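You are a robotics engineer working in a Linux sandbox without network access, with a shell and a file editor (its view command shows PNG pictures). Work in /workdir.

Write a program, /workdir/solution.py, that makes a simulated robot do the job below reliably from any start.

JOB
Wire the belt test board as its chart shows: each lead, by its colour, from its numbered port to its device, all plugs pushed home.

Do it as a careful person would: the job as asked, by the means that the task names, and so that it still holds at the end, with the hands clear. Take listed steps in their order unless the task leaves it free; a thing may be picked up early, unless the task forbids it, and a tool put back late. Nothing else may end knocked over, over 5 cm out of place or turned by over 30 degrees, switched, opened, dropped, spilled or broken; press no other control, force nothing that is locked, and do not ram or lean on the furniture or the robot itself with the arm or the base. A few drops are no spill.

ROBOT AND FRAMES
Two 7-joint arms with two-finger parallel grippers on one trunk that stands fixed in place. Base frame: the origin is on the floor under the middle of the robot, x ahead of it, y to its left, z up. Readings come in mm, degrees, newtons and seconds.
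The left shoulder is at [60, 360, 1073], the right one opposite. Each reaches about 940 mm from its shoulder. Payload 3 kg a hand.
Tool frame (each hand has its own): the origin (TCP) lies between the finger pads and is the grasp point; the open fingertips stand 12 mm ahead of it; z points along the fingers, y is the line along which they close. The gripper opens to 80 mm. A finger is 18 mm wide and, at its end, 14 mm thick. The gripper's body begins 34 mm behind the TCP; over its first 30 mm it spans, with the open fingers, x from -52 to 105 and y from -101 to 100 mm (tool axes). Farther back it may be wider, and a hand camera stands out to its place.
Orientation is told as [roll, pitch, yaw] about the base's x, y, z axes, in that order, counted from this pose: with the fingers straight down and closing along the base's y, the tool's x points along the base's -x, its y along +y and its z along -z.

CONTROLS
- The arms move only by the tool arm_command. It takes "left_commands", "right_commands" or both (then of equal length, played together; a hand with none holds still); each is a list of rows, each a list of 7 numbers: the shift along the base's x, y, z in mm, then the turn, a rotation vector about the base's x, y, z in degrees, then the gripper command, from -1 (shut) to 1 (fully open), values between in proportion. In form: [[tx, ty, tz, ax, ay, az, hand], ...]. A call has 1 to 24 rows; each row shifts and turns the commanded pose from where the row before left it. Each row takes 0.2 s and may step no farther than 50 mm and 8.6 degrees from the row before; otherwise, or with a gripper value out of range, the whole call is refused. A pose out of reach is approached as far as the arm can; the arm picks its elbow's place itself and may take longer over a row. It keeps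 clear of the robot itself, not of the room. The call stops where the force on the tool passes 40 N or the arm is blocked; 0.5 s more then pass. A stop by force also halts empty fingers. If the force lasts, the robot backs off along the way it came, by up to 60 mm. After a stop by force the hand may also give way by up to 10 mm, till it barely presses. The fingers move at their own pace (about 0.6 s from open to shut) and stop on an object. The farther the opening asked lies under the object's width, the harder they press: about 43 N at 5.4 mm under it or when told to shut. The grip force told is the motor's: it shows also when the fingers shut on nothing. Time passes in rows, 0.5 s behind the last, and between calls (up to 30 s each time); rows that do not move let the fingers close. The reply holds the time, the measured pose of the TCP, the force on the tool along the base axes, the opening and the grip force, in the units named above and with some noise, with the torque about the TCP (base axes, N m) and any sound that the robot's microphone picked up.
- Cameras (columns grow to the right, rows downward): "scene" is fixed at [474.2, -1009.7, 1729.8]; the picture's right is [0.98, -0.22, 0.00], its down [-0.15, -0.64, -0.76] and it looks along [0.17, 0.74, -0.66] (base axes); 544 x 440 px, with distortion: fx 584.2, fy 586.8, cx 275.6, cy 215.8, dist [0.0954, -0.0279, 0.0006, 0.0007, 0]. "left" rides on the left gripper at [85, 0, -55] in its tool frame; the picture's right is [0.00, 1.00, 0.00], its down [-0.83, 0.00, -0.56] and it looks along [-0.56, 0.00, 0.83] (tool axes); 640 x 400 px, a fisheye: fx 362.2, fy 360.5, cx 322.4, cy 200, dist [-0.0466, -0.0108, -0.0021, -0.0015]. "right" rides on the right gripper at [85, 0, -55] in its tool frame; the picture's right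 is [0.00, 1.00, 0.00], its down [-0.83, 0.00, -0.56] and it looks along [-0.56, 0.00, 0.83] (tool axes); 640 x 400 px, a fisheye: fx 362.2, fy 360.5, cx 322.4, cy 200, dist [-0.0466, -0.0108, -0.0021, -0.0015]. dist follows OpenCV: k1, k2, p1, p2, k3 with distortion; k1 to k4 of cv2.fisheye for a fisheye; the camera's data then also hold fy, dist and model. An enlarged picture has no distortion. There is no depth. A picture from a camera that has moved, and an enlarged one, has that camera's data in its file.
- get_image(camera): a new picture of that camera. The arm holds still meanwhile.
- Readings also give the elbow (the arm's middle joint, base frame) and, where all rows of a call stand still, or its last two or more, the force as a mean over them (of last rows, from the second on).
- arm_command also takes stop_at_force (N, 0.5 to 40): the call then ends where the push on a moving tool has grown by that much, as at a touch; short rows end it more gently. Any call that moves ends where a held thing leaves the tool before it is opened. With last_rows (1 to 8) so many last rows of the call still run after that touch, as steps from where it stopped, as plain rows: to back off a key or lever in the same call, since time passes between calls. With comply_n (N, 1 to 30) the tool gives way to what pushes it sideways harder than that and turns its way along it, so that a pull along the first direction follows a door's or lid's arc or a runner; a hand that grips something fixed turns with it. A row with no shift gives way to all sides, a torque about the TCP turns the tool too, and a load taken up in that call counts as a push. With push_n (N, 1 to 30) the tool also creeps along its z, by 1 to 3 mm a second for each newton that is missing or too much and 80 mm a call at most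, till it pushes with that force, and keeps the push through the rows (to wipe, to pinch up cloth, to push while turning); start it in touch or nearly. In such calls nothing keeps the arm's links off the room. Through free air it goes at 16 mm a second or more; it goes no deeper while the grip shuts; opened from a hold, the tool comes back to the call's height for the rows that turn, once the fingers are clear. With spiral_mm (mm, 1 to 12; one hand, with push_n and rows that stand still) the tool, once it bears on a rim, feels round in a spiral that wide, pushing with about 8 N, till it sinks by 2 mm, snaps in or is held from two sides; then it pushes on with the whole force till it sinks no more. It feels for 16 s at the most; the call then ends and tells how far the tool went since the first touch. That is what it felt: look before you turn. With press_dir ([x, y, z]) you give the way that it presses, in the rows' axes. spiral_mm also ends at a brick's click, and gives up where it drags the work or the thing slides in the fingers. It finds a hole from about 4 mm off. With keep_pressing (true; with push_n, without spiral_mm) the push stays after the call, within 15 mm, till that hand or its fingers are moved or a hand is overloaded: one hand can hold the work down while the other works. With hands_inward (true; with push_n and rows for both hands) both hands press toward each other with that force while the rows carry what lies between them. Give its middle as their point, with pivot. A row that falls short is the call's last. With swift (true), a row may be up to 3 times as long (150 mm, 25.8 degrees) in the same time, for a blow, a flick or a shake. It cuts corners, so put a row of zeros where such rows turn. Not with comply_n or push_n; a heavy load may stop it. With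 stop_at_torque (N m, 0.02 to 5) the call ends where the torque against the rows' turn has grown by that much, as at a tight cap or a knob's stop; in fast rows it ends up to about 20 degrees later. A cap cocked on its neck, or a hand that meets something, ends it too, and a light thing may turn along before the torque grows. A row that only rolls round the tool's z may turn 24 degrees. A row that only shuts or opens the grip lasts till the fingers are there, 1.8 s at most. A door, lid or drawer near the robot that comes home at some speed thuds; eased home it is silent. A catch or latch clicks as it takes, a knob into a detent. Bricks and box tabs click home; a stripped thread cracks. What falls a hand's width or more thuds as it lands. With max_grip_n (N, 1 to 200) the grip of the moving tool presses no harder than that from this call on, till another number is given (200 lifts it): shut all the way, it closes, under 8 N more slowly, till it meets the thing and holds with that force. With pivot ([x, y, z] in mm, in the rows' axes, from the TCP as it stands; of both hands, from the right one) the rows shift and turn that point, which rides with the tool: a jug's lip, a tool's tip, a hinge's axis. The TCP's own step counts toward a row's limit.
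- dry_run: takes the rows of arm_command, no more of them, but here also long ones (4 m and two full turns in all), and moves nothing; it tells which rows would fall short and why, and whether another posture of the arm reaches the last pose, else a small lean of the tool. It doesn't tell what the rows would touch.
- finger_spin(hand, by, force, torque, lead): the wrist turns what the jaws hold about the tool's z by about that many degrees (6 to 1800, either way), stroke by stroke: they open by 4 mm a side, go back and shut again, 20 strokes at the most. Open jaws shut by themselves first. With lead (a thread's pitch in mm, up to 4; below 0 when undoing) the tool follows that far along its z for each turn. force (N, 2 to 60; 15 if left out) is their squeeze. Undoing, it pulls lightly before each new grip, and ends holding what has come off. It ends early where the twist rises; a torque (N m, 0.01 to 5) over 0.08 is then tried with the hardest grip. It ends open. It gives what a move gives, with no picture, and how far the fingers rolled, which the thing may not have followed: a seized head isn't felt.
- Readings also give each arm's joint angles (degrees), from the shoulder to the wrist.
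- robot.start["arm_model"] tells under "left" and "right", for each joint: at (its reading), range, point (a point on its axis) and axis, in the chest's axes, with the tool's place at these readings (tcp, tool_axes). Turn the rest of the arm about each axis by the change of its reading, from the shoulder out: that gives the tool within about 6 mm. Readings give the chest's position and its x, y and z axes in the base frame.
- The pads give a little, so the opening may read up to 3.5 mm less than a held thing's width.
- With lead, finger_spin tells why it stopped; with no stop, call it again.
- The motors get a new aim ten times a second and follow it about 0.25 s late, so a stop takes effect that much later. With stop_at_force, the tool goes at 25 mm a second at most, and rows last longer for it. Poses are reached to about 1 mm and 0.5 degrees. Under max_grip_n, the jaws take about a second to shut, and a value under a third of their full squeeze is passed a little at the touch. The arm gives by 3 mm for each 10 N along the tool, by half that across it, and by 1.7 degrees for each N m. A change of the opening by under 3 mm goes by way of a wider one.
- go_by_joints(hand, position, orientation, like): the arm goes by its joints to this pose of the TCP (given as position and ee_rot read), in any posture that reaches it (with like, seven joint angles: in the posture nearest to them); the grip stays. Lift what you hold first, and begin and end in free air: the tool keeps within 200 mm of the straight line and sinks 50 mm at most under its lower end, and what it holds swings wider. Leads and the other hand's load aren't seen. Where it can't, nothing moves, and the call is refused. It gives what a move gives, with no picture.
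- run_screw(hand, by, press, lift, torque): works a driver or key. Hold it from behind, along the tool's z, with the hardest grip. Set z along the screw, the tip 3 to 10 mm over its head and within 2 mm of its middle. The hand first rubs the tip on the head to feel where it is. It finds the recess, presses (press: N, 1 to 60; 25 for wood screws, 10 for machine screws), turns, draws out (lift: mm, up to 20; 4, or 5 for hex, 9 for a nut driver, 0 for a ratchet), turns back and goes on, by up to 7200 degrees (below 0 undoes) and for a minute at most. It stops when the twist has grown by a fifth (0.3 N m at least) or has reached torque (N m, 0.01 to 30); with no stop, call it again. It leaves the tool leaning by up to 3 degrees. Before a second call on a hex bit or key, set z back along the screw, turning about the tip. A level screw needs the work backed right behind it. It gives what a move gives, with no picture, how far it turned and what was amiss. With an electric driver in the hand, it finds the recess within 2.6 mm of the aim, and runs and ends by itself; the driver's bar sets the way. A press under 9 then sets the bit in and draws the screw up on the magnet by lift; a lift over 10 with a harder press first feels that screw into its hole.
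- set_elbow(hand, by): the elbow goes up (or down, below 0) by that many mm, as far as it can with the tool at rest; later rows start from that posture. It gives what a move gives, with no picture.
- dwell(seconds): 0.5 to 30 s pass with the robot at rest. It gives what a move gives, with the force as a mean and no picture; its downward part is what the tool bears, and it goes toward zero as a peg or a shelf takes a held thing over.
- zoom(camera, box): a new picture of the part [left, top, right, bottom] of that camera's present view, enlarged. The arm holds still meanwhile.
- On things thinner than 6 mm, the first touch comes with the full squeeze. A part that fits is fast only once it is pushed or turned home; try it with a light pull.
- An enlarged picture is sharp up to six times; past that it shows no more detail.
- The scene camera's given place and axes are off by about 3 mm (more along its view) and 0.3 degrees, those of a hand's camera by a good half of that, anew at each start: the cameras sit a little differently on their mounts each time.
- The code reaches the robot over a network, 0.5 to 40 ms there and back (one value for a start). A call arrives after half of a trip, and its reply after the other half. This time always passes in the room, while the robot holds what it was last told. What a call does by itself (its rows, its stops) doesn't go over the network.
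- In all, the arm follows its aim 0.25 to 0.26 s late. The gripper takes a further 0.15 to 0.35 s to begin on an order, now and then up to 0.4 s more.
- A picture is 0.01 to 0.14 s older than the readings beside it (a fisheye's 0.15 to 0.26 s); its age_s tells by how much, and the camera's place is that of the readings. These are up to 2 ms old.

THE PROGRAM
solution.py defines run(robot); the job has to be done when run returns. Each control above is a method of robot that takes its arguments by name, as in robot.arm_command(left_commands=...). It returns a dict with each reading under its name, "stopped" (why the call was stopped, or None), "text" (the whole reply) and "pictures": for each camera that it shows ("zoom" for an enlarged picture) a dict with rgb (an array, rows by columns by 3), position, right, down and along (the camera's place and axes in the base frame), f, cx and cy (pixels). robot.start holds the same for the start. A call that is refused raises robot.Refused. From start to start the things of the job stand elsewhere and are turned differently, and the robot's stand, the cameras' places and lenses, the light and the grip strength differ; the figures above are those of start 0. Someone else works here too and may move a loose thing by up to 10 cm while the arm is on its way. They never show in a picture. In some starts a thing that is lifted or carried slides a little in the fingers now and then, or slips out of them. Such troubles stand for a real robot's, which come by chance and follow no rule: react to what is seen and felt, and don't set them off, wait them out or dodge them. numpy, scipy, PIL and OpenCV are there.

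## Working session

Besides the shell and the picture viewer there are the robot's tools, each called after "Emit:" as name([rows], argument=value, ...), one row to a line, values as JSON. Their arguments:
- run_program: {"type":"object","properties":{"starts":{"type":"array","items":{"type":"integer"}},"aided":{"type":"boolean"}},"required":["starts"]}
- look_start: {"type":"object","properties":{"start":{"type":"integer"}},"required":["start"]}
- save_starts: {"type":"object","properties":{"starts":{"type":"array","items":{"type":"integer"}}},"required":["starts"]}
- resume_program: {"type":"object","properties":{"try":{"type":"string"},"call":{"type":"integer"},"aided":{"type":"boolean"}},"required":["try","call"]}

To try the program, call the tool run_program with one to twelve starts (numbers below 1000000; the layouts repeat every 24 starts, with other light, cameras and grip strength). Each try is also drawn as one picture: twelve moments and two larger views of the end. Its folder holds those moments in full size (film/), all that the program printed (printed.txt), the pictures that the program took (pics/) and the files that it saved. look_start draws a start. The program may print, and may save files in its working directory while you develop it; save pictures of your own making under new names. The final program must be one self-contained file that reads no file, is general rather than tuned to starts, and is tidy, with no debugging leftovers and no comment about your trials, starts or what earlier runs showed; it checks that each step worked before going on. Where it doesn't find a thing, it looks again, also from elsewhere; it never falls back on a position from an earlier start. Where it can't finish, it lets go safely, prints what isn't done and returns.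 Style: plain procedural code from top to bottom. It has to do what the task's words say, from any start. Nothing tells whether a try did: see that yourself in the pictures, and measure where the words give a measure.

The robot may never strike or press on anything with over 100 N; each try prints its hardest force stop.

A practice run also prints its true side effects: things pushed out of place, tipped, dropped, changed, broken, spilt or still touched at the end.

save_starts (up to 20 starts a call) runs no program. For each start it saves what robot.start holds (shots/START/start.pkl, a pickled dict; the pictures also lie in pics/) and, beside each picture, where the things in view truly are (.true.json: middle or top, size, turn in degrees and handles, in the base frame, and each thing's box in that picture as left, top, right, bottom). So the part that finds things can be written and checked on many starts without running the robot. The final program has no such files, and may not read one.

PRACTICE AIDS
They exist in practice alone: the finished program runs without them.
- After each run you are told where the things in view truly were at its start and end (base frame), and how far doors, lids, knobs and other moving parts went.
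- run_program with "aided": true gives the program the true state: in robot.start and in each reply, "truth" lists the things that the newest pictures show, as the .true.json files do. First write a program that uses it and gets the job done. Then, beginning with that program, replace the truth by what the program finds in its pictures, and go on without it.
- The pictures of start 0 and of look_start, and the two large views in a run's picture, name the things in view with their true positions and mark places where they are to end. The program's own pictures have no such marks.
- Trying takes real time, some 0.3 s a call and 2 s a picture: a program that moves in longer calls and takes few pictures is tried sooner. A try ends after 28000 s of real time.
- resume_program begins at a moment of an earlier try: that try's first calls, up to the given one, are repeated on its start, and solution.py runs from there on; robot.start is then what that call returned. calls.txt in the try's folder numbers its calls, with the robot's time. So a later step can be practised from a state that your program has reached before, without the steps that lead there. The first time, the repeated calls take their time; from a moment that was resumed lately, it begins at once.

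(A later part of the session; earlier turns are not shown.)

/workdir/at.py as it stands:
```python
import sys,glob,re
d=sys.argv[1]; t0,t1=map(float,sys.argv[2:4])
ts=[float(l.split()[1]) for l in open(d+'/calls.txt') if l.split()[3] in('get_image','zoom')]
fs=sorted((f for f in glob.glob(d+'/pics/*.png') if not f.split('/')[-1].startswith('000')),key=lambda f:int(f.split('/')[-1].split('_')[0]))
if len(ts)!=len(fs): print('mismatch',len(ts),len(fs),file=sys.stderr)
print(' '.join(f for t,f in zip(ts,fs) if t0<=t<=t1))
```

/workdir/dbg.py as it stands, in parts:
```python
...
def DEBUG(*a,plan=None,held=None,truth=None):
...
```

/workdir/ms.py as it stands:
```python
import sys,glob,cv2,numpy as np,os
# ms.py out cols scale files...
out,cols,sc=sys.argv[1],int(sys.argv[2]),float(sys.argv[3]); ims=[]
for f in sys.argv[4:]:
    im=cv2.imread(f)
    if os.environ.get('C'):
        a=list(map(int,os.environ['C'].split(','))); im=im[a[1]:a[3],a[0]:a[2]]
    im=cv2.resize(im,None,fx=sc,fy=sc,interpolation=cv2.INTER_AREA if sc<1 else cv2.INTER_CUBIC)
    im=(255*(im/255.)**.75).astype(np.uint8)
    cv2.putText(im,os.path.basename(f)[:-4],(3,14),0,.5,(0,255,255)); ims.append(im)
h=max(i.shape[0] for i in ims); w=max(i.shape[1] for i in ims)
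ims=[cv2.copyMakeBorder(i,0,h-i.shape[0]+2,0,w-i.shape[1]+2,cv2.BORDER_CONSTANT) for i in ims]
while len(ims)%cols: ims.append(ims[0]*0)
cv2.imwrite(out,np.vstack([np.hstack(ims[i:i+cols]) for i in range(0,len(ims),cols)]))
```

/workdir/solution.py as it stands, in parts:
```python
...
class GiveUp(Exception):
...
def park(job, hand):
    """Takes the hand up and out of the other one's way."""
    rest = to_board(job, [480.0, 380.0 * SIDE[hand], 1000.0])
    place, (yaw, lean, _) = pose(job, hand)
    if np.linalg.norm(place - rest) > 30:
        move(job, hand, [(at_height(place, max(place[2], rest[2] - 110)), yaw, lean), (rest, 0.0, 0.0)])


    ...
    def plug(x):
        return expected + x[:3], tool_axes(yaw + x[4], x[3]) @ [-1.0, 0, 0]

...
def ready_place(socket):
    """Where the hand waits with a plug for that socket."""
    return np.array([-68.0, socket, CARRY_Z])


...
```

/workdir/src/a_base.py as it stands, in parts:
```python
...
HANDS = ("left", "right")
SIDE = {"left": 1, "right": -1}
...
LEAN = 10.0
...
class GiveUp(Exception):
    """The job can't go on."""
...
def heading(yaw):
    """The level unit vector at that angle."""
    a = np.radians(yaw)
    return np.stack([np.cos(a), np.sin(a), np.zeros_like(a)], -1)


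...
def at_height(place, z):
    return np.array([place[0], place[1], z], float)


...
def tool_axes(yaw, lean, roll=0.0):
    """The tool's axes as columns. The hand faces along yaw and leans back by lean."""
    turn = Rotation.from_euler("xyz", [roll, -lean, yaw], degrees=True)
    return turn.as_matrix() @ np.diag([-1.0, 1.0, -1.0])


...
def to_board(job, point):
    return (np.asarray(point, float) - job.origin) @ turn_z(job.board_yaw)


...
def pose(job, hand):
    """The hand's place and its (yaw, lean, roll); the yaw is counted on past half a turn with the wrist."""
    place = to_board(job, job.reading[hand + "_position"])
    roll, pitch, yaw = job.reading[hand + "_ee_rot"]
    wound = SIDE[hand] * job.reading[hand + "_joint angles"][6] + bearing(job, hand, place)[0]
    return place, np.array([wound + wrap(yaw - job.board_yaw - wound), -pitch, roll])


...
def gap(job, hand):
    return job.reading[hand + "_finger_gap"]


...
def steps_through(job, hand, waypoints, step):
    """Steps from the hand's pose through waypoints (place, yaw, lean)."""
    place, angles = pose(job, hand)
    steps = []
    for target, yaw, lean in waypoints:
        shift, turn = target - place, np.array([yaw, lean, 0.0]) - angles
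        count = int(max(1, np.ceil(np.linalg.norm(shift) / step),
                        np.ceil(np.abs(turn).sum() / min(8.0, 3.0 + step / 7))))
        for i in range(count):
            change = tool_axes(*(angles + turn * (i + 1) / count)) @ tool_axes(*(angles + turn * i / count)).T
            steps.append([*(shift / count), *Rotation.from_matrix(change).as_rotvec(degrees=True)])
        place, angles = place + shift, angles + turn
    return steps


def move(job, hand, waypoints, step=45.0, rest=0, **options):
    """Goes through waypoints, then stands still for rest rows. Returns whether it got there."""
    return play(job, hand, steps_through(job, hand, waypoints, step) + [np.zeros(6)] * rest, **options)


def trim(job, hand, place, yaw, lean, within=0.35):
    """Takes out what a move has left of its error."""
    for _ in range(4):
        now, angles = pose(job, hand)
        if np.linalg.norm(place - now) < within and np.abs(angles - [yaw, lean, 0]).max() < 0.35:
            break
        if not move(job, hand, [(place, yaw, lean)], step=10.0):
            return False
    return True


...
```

View /workdir/v/a.png

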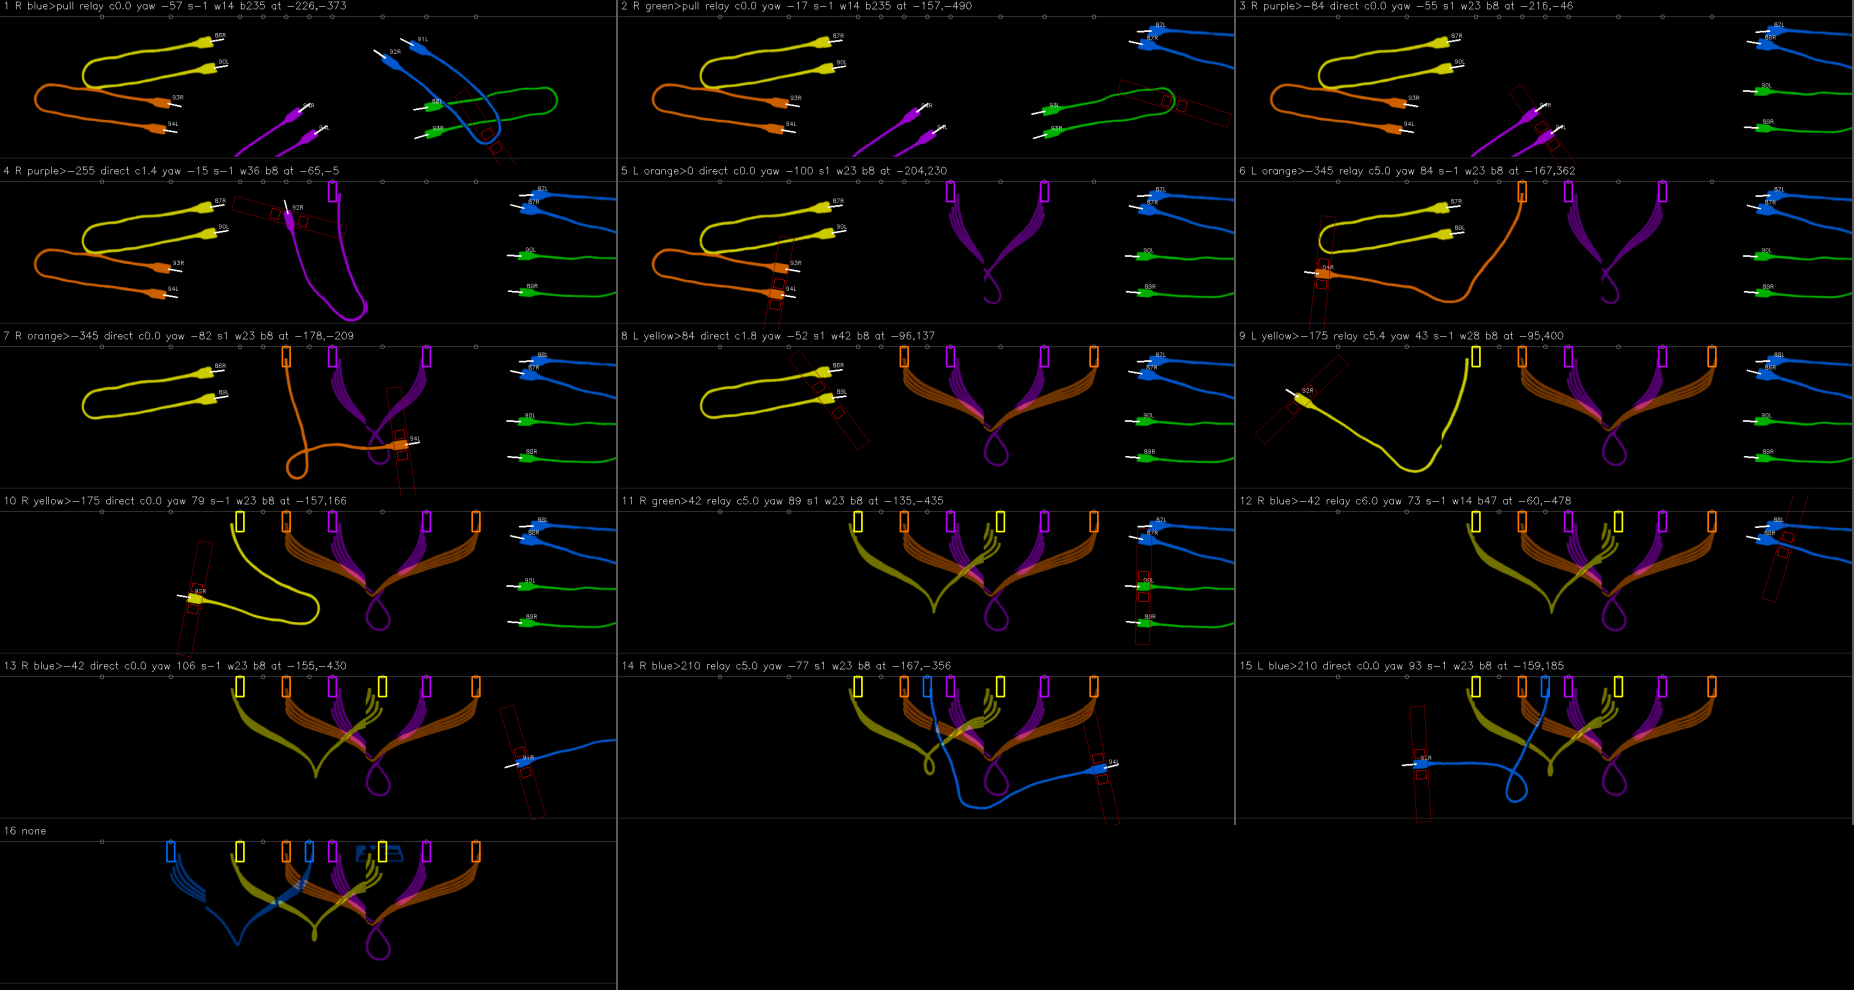

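View /workdir/v/b.png

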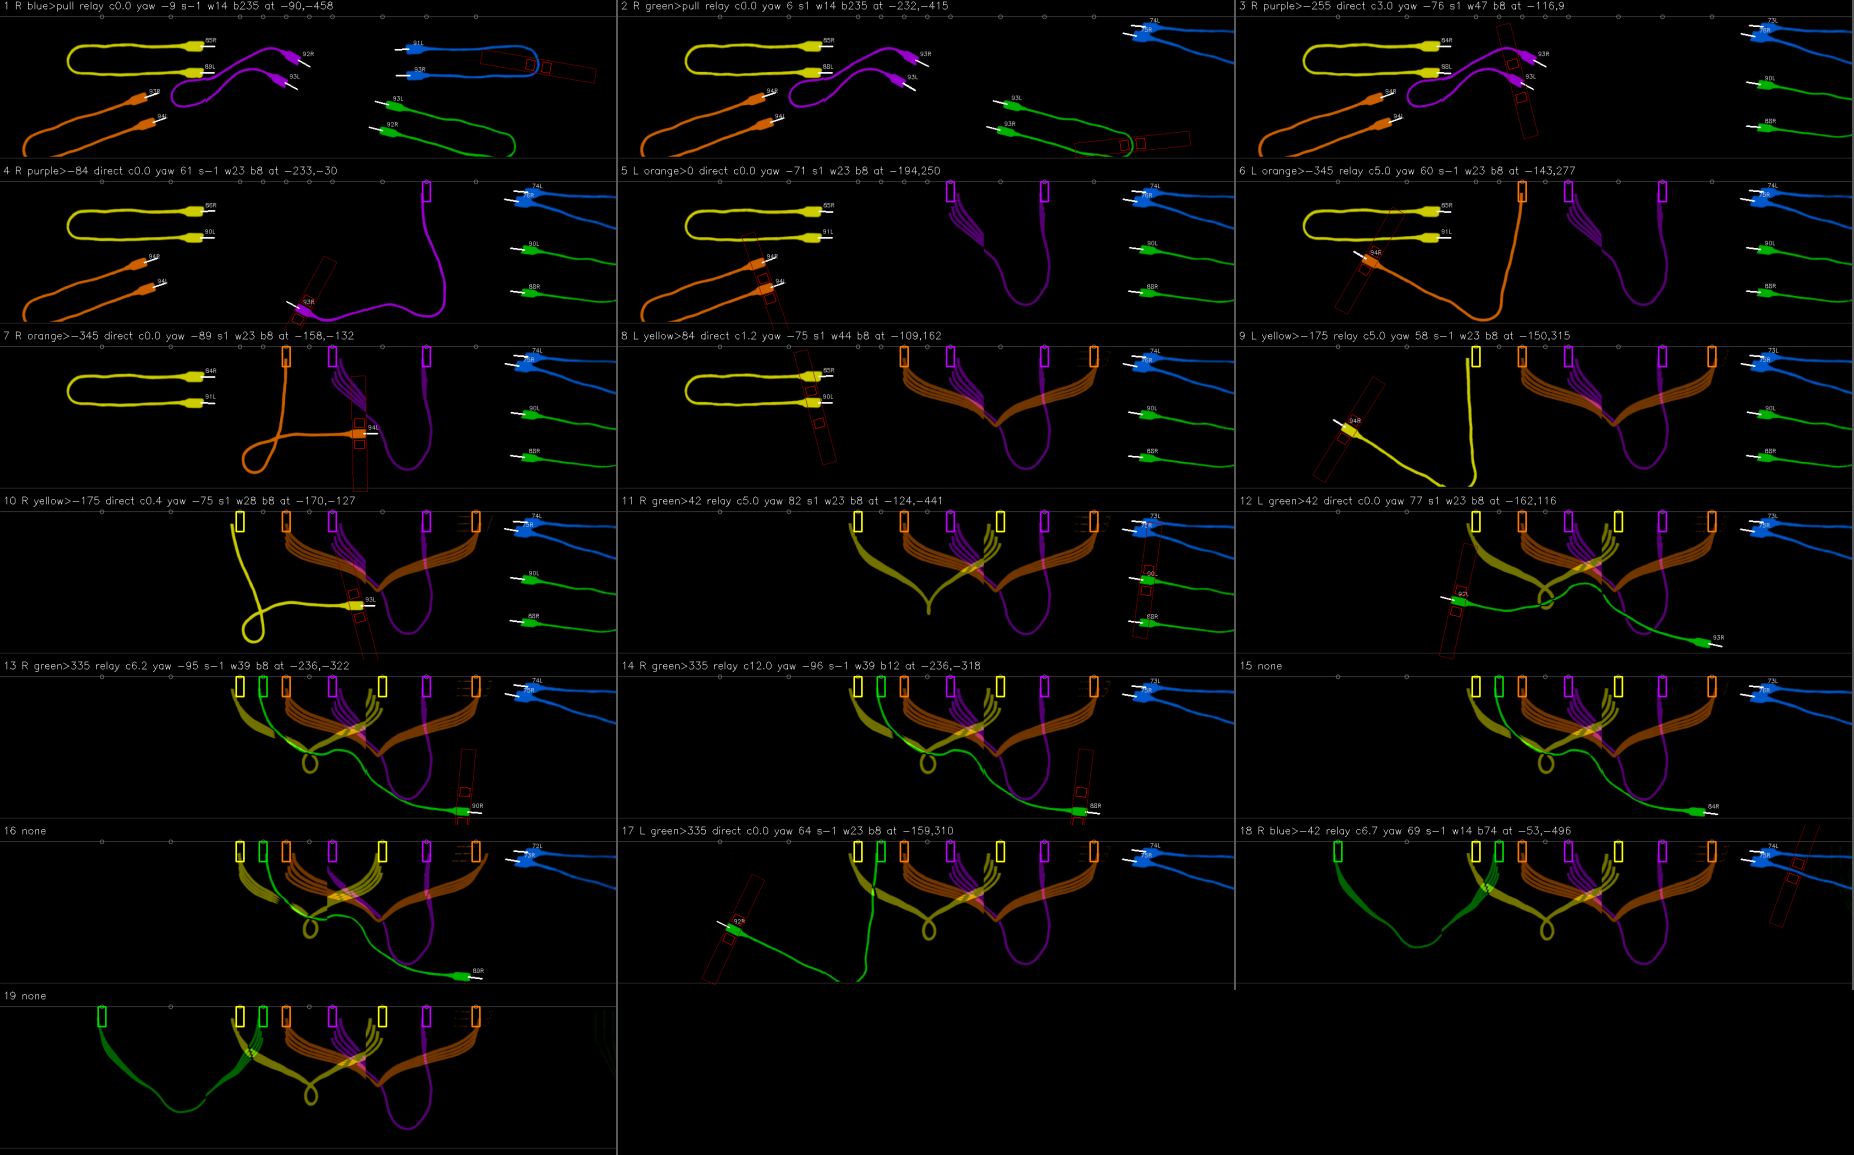

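```bash
cd /workdir; awk '$2>694 && $2<735' runs/018_start13/calls.txt | cut -c1-170; python3 ms.py v/a.png 4 .6 $(python3 at.py runs/018_start13 696 733) $(python3 at.py runs/018_start3 461 504)
```

```text
425 694.1 s get_image
426 695.8 s arm_command
427 695.8 s get_image
428 698.9 s arm_command
429 702.0 s arm_command
430 702.0 s get_image
431 703.8 s arm_command
432 705.3 s arm_command
433 706.0 s arm_command
434 706.7 s arm_command
435 710.0 s arm_command
436 710.7 s arm_command
437 711.8 s arm_command
438 714.2 s arm_command
439 715.6 s arm_command
440 717.5 s arm_command
441 718.4 s arm_command
442 721.0 s arm_command
443 722.1 s arm_command
444 723.8 s arm_command
445 727.7 s arm_command
446 727.7 s get_image
447 730.1 s arm_command
448 730.1 s get_image
449 731.9 s arm_command
450 731.9 s get_image
451 734.0 s arm_command
```

View /workdir/v/a.png

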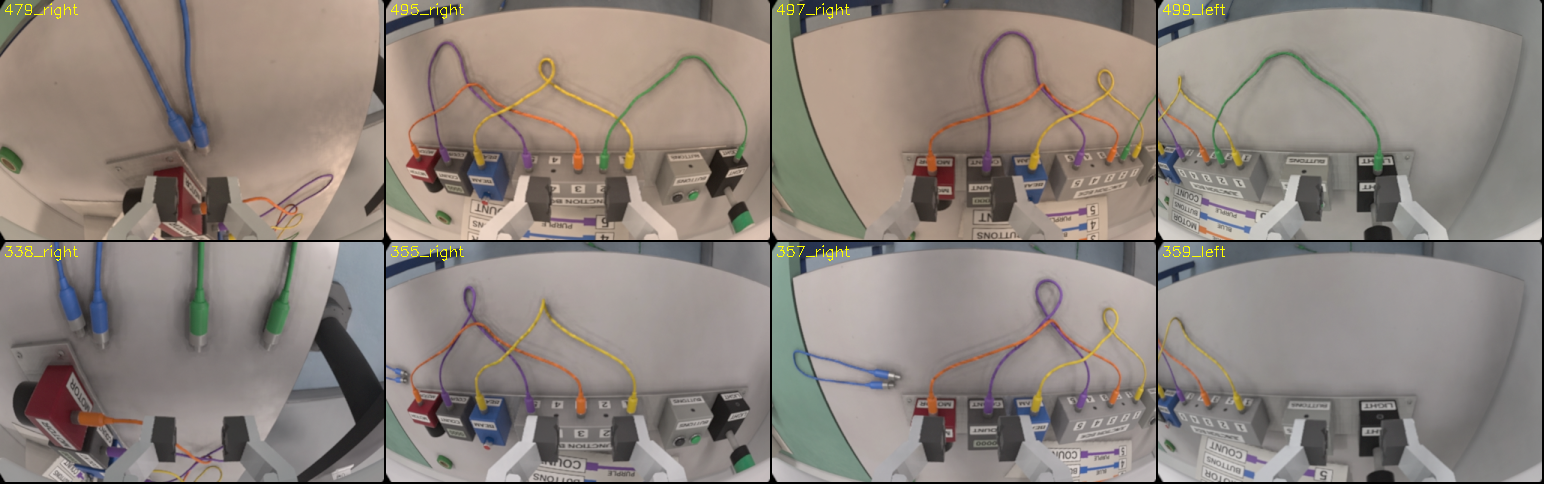

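```bash
cd /workdir; python3 -m pip list 2>/dev/null | head -40; which gcc g++ cc clang tcc rustc go; for s in 2 5 7 8; do echo "== $s"; python3 lg.py runs/018_start$s 3 22 | sed -E 's/;fit \[[^]]*\]//g; s/;push \[[^]]*\] \[[^]]*\] S/;P/g; s/;low [0-9.-]+ //g' | cut -c1-230; done
```

```text
== 2

3 t=127 n79 R purple>-255 direct c0.4 yaw -77 s1 w28 b8 at -200,-24 ;~direct c0.4 ;gap 13.7 ;tow [-155. 55. 14.] 0.1  0.99 ;P True
4 t=176 n108 R purple>-84 direct c0.0 yaw 106 s-1 w23 b8 at -196,77 ;~direct c0.0 ;gap 13.8  0.99 ;P True
5 t=216 n133 R orange>-345 direct c1.4 yaw -60 s1 w36 b8 at -174,209 ;~direct c1.4 ;gap 13.8 ;tow [-155. -25. 14.] 0.4  0.98 ;P True N N ;anew orange ;tow [-155. 15. 14.] 1.1  0.98 ;P True N N ;anew orange ;tow [-155. 55. 14.] 1.9
== 5

3 t=125 n76 R purple>-255 direct c0.0 yaw -72 s1 w23 b8 at -151,-65 ;~direct c0.0 ;gap 14.1 ;tow [-155. 55. 14.] 0.1  0.99 ;P True
4 t=171 n104 R purple>-84 direct c0.0 yaw 87 s-1 w23 b8 at -175,109 ;~direct c0.0 ;gap 14.1  0.98 ;P True
5 t=215 n132 L yellow>84 direct c5.4 yaw -73 s1 w23 b8 at -111,214 ;~direct c4.6 ;gap 14.0 ;tow [-155. 394. 14.] 0.1  0.99 ;P True
6 t=266 n159 L yellow>-175 relay c8.3 yaw 42 s-1 w23 b8 at -89,277 ;~relay c8.2 ;gap 13.8 ;spot (([-148., -176., 14.]), (-75.0))
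7 t=304 n184 R yellow>-175 direct c0.0 yaw -83 s1 w23 b8 at -155,-154 ;~direct c0.0 ;gap 14.3  0.98 ;P True
8 t=348 n214 L orange>0 direct c2.0 yaw -93 s1 w57 b8 at -117,146 ;~direct c1.8 ;gap 14.1 ;tow [-155. 310. 14.] 0.1  0.98 ;P True N N ;anew orange ;tow [-155. 270. 14.] 0.9  0.98 ;P True N N ;anew orange ;tow [-155. 350. 14.] 0.9 
== 7

3 t=129 n79 R purple>-255 direct c0.0 yaw -68 s1 w23 b8 at -172,-98 ;~direct c0.0 ;gap 13.7 ;tow [-155. 55. 14.] 0.1  0.99 ;P True
4 t=186 n107 R purple>-84 direct c0.8 yaw 79 s-1 w23 b12 at -136,102 ;~direct c1.4 ;gap 14.2  0.99 ;P True
5 t=226 n134 L yellow>84 relay c6.4 yaw -58 s1 w19 b47 at -102,242 ;~relay c6.6 ;gap 2.8 ;spot (([-160., 160., 14.]), (-90.0))
6 t=259 n155 L yellow>84 direct c0.0 yaw -90 s1 w23 b8 at -149,170 ;~direct c0.0 ;gap 13.5 ;tow [-155. 394. 14.] 0.1  0.98 ;P True
7 t=311 n185 R yellow>-175 direct c4.9 yaw 71 s-1 w23 b8 at -184,284 ;~direct c5.0 ;gap 13.7  0.99 ;P True
8 t=362 n215 R orange>-345 direct c2.2 yaw -75 s1 w62 b8 at -113,122 ;~direct c2.2 ;gap 13.7 ;tow [-165. 5. 14.] 1.3  0.98 ;P True N N ;anew orange ;tow [-155. 45. 14.] 1.7  0.99 ;P True N N ;anew orange ;tow [-155. 85. 14.] 2.5  
== 8

3 t=128 n79 L purple>-255 relay c10.1 yaw -39 s1 w14 b110 at -105,44 ;~relay c10.4 ;gap 3.1 ;spot (([-160., -128., 14.]), (-75.0))
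4 t=166 n103 R purple>-84 direct c4.7 yaw 217 s1 w44 b12 at -238,-103 ;~direct c4.9 ;gap 13.8  0.98 ;P True N N ;anew purple ;tow [-155. 176. 14.] 2.3  0.99 ;P True
7 t=272 n168 R purple>-255 direct c0.0 yaw 87 s-1 w23 b8 at -169,5 ;~direct c0.0 ;gap 13.9  0.99 ;P True
8 t=313 n194 L orange>0 direct c1.9 yaw -93 s1 w57 b8 at -111,115 ;~direct c1.9 ;gap 14.0 ;tow [-155. 310. 14.] 0.1  0.99 ;P True
9 t=365 n225 L orange>-345 relay c8.9 yaw 35 s-1 w28 b4 at -123,242 ;~relay c8.2 ;gap 13.7 ;spot (([-160., -208., 14.]), (-75.0))
10 t=403 n248 R orange>-345 direct c0.0 yaw -89 s1 w23 b8 at -163,-192 ;~direct c0.0 ;gap 13.9  0.99 ;P True
11 t=449 n278 L yellow>84 direct c0.2 yaw -119 s1 w23 b8 at -178,235 ;~direct c0.2 ;gap 14.2 ;tow [-155. 394. 14.] 0.1  0.99 ;P True
12 t=500 n308 L yellow>-175 relay c5.0 yaw 81 s-1 w23 b8 at -175,420 ;~relay c5.0 ;gap 13.8 ;spot (([-160., -128., 14.]), (-75.0))
13 t=538 n330 R yellow>-175 direct c0.4 yaw -72 s1 w28 b8 at -163,-118 ;~direct c0.3 ;gap 14.1  0.99 ;P True
14 t=579 n358 R green>42 relay c6.5 yaw 73 s1 w14 b65 at -151,-492 ;~relay c6.6 ;gap 2.5 ;spot (([-160., 176., 14.]), (75.0)) ;tow [-155. -300. 14.] 0.1
15 t=620 n382 L green>335 direct c1.2 yaw 35 s-1 w44 b8 at -130,168 ;~direct c0.7 ;gap 14.3 ;tow [-155. 25. 14.] 0.3  0.99 ;P True N N ;anew green ;tow [-155. 65. 14.] 0.9  0.99 ;P True N N ;anew green ;tow [-175. -5. 14.] 1.4  0.
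21 t=790 n489 L green>42 direct c7.1 yaw -46 s1 w47 b8 at -144,-55 ;~direct c7.6 ;gap 14.0  0.97 ;P True ;STOP n511 in row 6 (left hand): the force on the tool passed its limit at 45 N (the readings are from after the [641.7, 14.9which: no gcc in (/usr/local/sbin:/usr/local/bin:/usr/sbin:/usr/bin:/sbin:/bin)
which: no g++ in (/usr/local/sbin:/usr/local/bin:/usr/sbin:/usr/bin:/sbin:/bin)
which: no cc in (/usr/local/sbin:/usr/local/bin:/usr/sbin:/usr/bin:/sbin:/bin)
which: no clang in (/usr/local/sbin:/usr/local/bin:/usr/sbin:/usr/bin:/sbin:/bin)
which: no tcc in (/usr/local/sbin:/usr/local/bin:/usr/sbin:/usr/bin:/sbin:/bin)
which: no rustc in (/usr/local/sbin:/usr/local/bin:/usr/sbin:/usr/bin:/sbin:/bin)
which: no go in (/usr/local/sbin:/usr/local/bin:/usr/sbin:/usr/bin:/sbin:/bin)
```

```bash
cd /workdir; cp -r src src_v3; cat exp.sh; python3 - <<'E'
import re
p='src/a_base.py'; s=open(p).read()
s=s.replace('''    """The tool's axes as columns. The hand faces along yaw and leans back by lean."""
    turn = Rotation.from_euler("xyz", [roll, -lean, yaw], degrees=True)
''','''    """The tool's axes as columns. The hand faces along yaw, leans back by lean and to its right by roll."""
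    turn = Rotation.from_euler("yxz", [-lean, roll, yaw], degrees=True)
''')
s=s.replace('''    roll, pitch, yaw = job.reading[hand + "_ee_rot"]
''','''    turn = Rotation.from_euler("xyz", job.reading[hand + "_ee_rot"], degrees=True)
    pitch, roll, yaw = turn.as_euler("yxz", degrees=True)
''')
s=s.replace('''    """Steps from the hand's pose through waypoints (place, yaw, lean)."""
    place, angles = pose(job, hand)
    steps = []
    for target, yaw, lean in waypoints:
        shift, turn = target - place, np.array([yaw, lean, 0.0]) - angles
''','''    """Steps from the hand's pose through waypoints (place, yaw, lean and perhaps roll)."""
    place, angles = pose(job, hand)
    steps = []
    for target, *attitude in waypoints:
        shift, turn = target - place, np.array([*attitude, 0.0][:3]) - angles
''')
s=s.replace('''def trim(job, hand, place, yaw, lean, within=0.35):''','''def trim(job, hand, place, yaw, lean, roll=0.0, within=0.35):''')
s=s.replace('''np.abs(angles - [yaw, lean, 0]).max() < 0.35:
            break
        if not move(job, hand, [(place, yaw, lean)], step=10.0):''','''np.abs(angles - [yaw, lean, roll]).max() < 0.35:
            break
        if not move(job, hand, [(place, yaw, lean, roll)], step=10.0):''')
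open(p,'w').write(s)
E
cat > ex/tow1.py <<'E'
import json
def true_plugs(job, colour):
    out = job.robot.get_image(camera="scene"); t = out.get('truth')
    t = t.get('things', t) if isinstance(t, dict) else t
    if isinstance(t, dict): t = [x for v in t.values() for x in (v.get('things', []) if isinstance(v, dict) else v)]
    P = {}
    for x in t:
        if x['name'].startswith(colour): P[(x['name'], tuple(x['centre']))] = 1
    return [(n.split()[1], to_board(job, c).round().tolist()) for n, c in P]

def trials(job, masks, plugs, grasp, *a):
    hand, colour = grasp.hand, grasp.plug.colour
    rng = np.random.default_rng(int(abs(job.origin[1] * 1000 + grasp.place[0] * 77)))
    DEBUG("chirality", hand, grasp.plug.side, round(job.origin[1]))
    for n in range(26):
        side = grasp.plug.side if rng.random() < 0.7 else -grasp.plug.side
        centre = (-100 if hand == "right" else 100)
        S = float(rng.choice([300, 360, 420])); socket = centre - side * 170
        psi = -side * float(rng.choice([0, 35, 65])); lam = float(rng.choice([10, 30, 45])); k = float(rng.choice([0.6, 0.8, 1.0]))
        xb = float(rng.choice([-170, -130])); xm = float(rng.choice([-190, -140])); step = float(rng.choice([12, 22])); Z = float(rng.choice([500, 540]))
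        def at(x, s, z, yaw): return np.array([x, socket + side * s, z]) + 60 * heading(yaw)
        now, (y0, _, _) = pose(job, hand)
        ok = move(job, hand, [(at_height([min(now[0], -100), now[1]], 110), y0, LEAN), (at(-190, S + 20, Z, psi), psi, lam)], step=22.0, rest=3)
        top = (pose(job, hand)[0] - at(-190, S + 20, Z, psi)).round().tolist()
        b0 = true_plugs(job, colour) if n % 3 == 0 else None
        ok &= move(job, hand, [(at(xb, S - 20, 455, psi), psi, lam), (at(xm, 0.25 * S, 455 - k * (0.75 * S - 20), psi), psi * 0.8, (lam + LEAN) / 2),
                               (ready_place(socket), 0.0, LEAN), (np.array([-42.0, socket, 64]), 0.0, LEAN)], step=step, rest=4)
        with open('trials.txt', 'a') as f:
            print(json.dumps(dict(n=n, ok=bool(ok), gap=gap(job, hand), hand=hand, chir=int(grasp.plug.side), side=int(side), socket=socket, S=S, psi=abs(psi), lam=lam, k=k, xb=xb, xm=xm, step=step, Z=Z, top=top, b0=b0, end=true_plugs(job, colour))), file=f)
        if gap(job, hand) < 8: break
    raise GiveUp("done")
bring = trials
_study = study_board
def study_board(job):
    _study(job)
    park(job, "right"); park(job, "left")
    for hand in HANDS:
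        s = -SIDE[hand]
        for by, lean, roll in ((100, 10, 10), (145, 16, 15), (170, 16, 15), (145, 12, 15)):
            p = np.array([-12.0, s * by - job.origin[1], 125.0])
            move(job, hand, [(p, 0.0, lean, s * roll)], rest=2)
            q, a = pose(job, hand); DEBUG("reach", hand, by, lean, roll, (q - p).round(1), a.round(1), job.reading[hand + "_joint angles"])
        park(job, hand)
E
./exp.sh ex/tow1.py; tail -20 solution.py
```

```text
#!/bin/bash
# exp.sh file.py : solution.py = sol.py + experiment
cd /workdir; ./build.sh; (echo "import sys; sys.path.insert(0,'/workdir')"; cat sol.py; echo; cat $1) > solution.py
        top = (pose(job, hand)[0] - at(-190, S + 20, Z, psi)).round().tolist()
        b0 = true_plugs(job, colour) if n % 3 == 0 else None
        ok &= move(job, hand, [(at(xb, S - 20, 455, psi), psi, lam), (at(xm, 0.25 * S, 455 - k * (0.75 * S - 20), psi), psi * 0.8, (lam + LEAN) / 2),
                               (ready_place(socket), 0.0, LEAN), (np.array([-42.0, socket, 64]), 0.0, LEAN)], step=step, rest=4)
        with open('trials.txt', 'a') as f:
            print(json.dumps(dict(n=n, ok=bool(ok), gap=gap(job, hand), hand=hand, chir=int(grasp.plug.side), side=int(side), socket=socket, S=S, psi=abs(psi), lam=lam, k=k, xb=xb, xm=xm, step=step, Z=Z, top=top, b0=b0, end=true_plugs(job, colour))), file=f)
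        if gap(job, hand) < 8: break
    raise GiveUp("done")
bring = trials
_study = study_board
def study_board(job):
    _study(job)
    park(job, "right"); park(job, "left")
    for hand in HANDS:
        s = -SIDE[hand]
        for by, lean, roll in ((100, 10, 10), (145, 16, 15), (170, 16, 15), (145, 12, 15)):
            p = np.array([-12.0, s * by - job.origin[1], 125.0])
            move(job, hand, [(p, 0.0, lean, s * roll)], rest=2)
            q, a = pose(job, hand); DEBUG("reach", hand, by, lean, roll, (q - p).round(1), a.round(1), job.reading[hand + "_joint angles"])
        park(job, hand)
```

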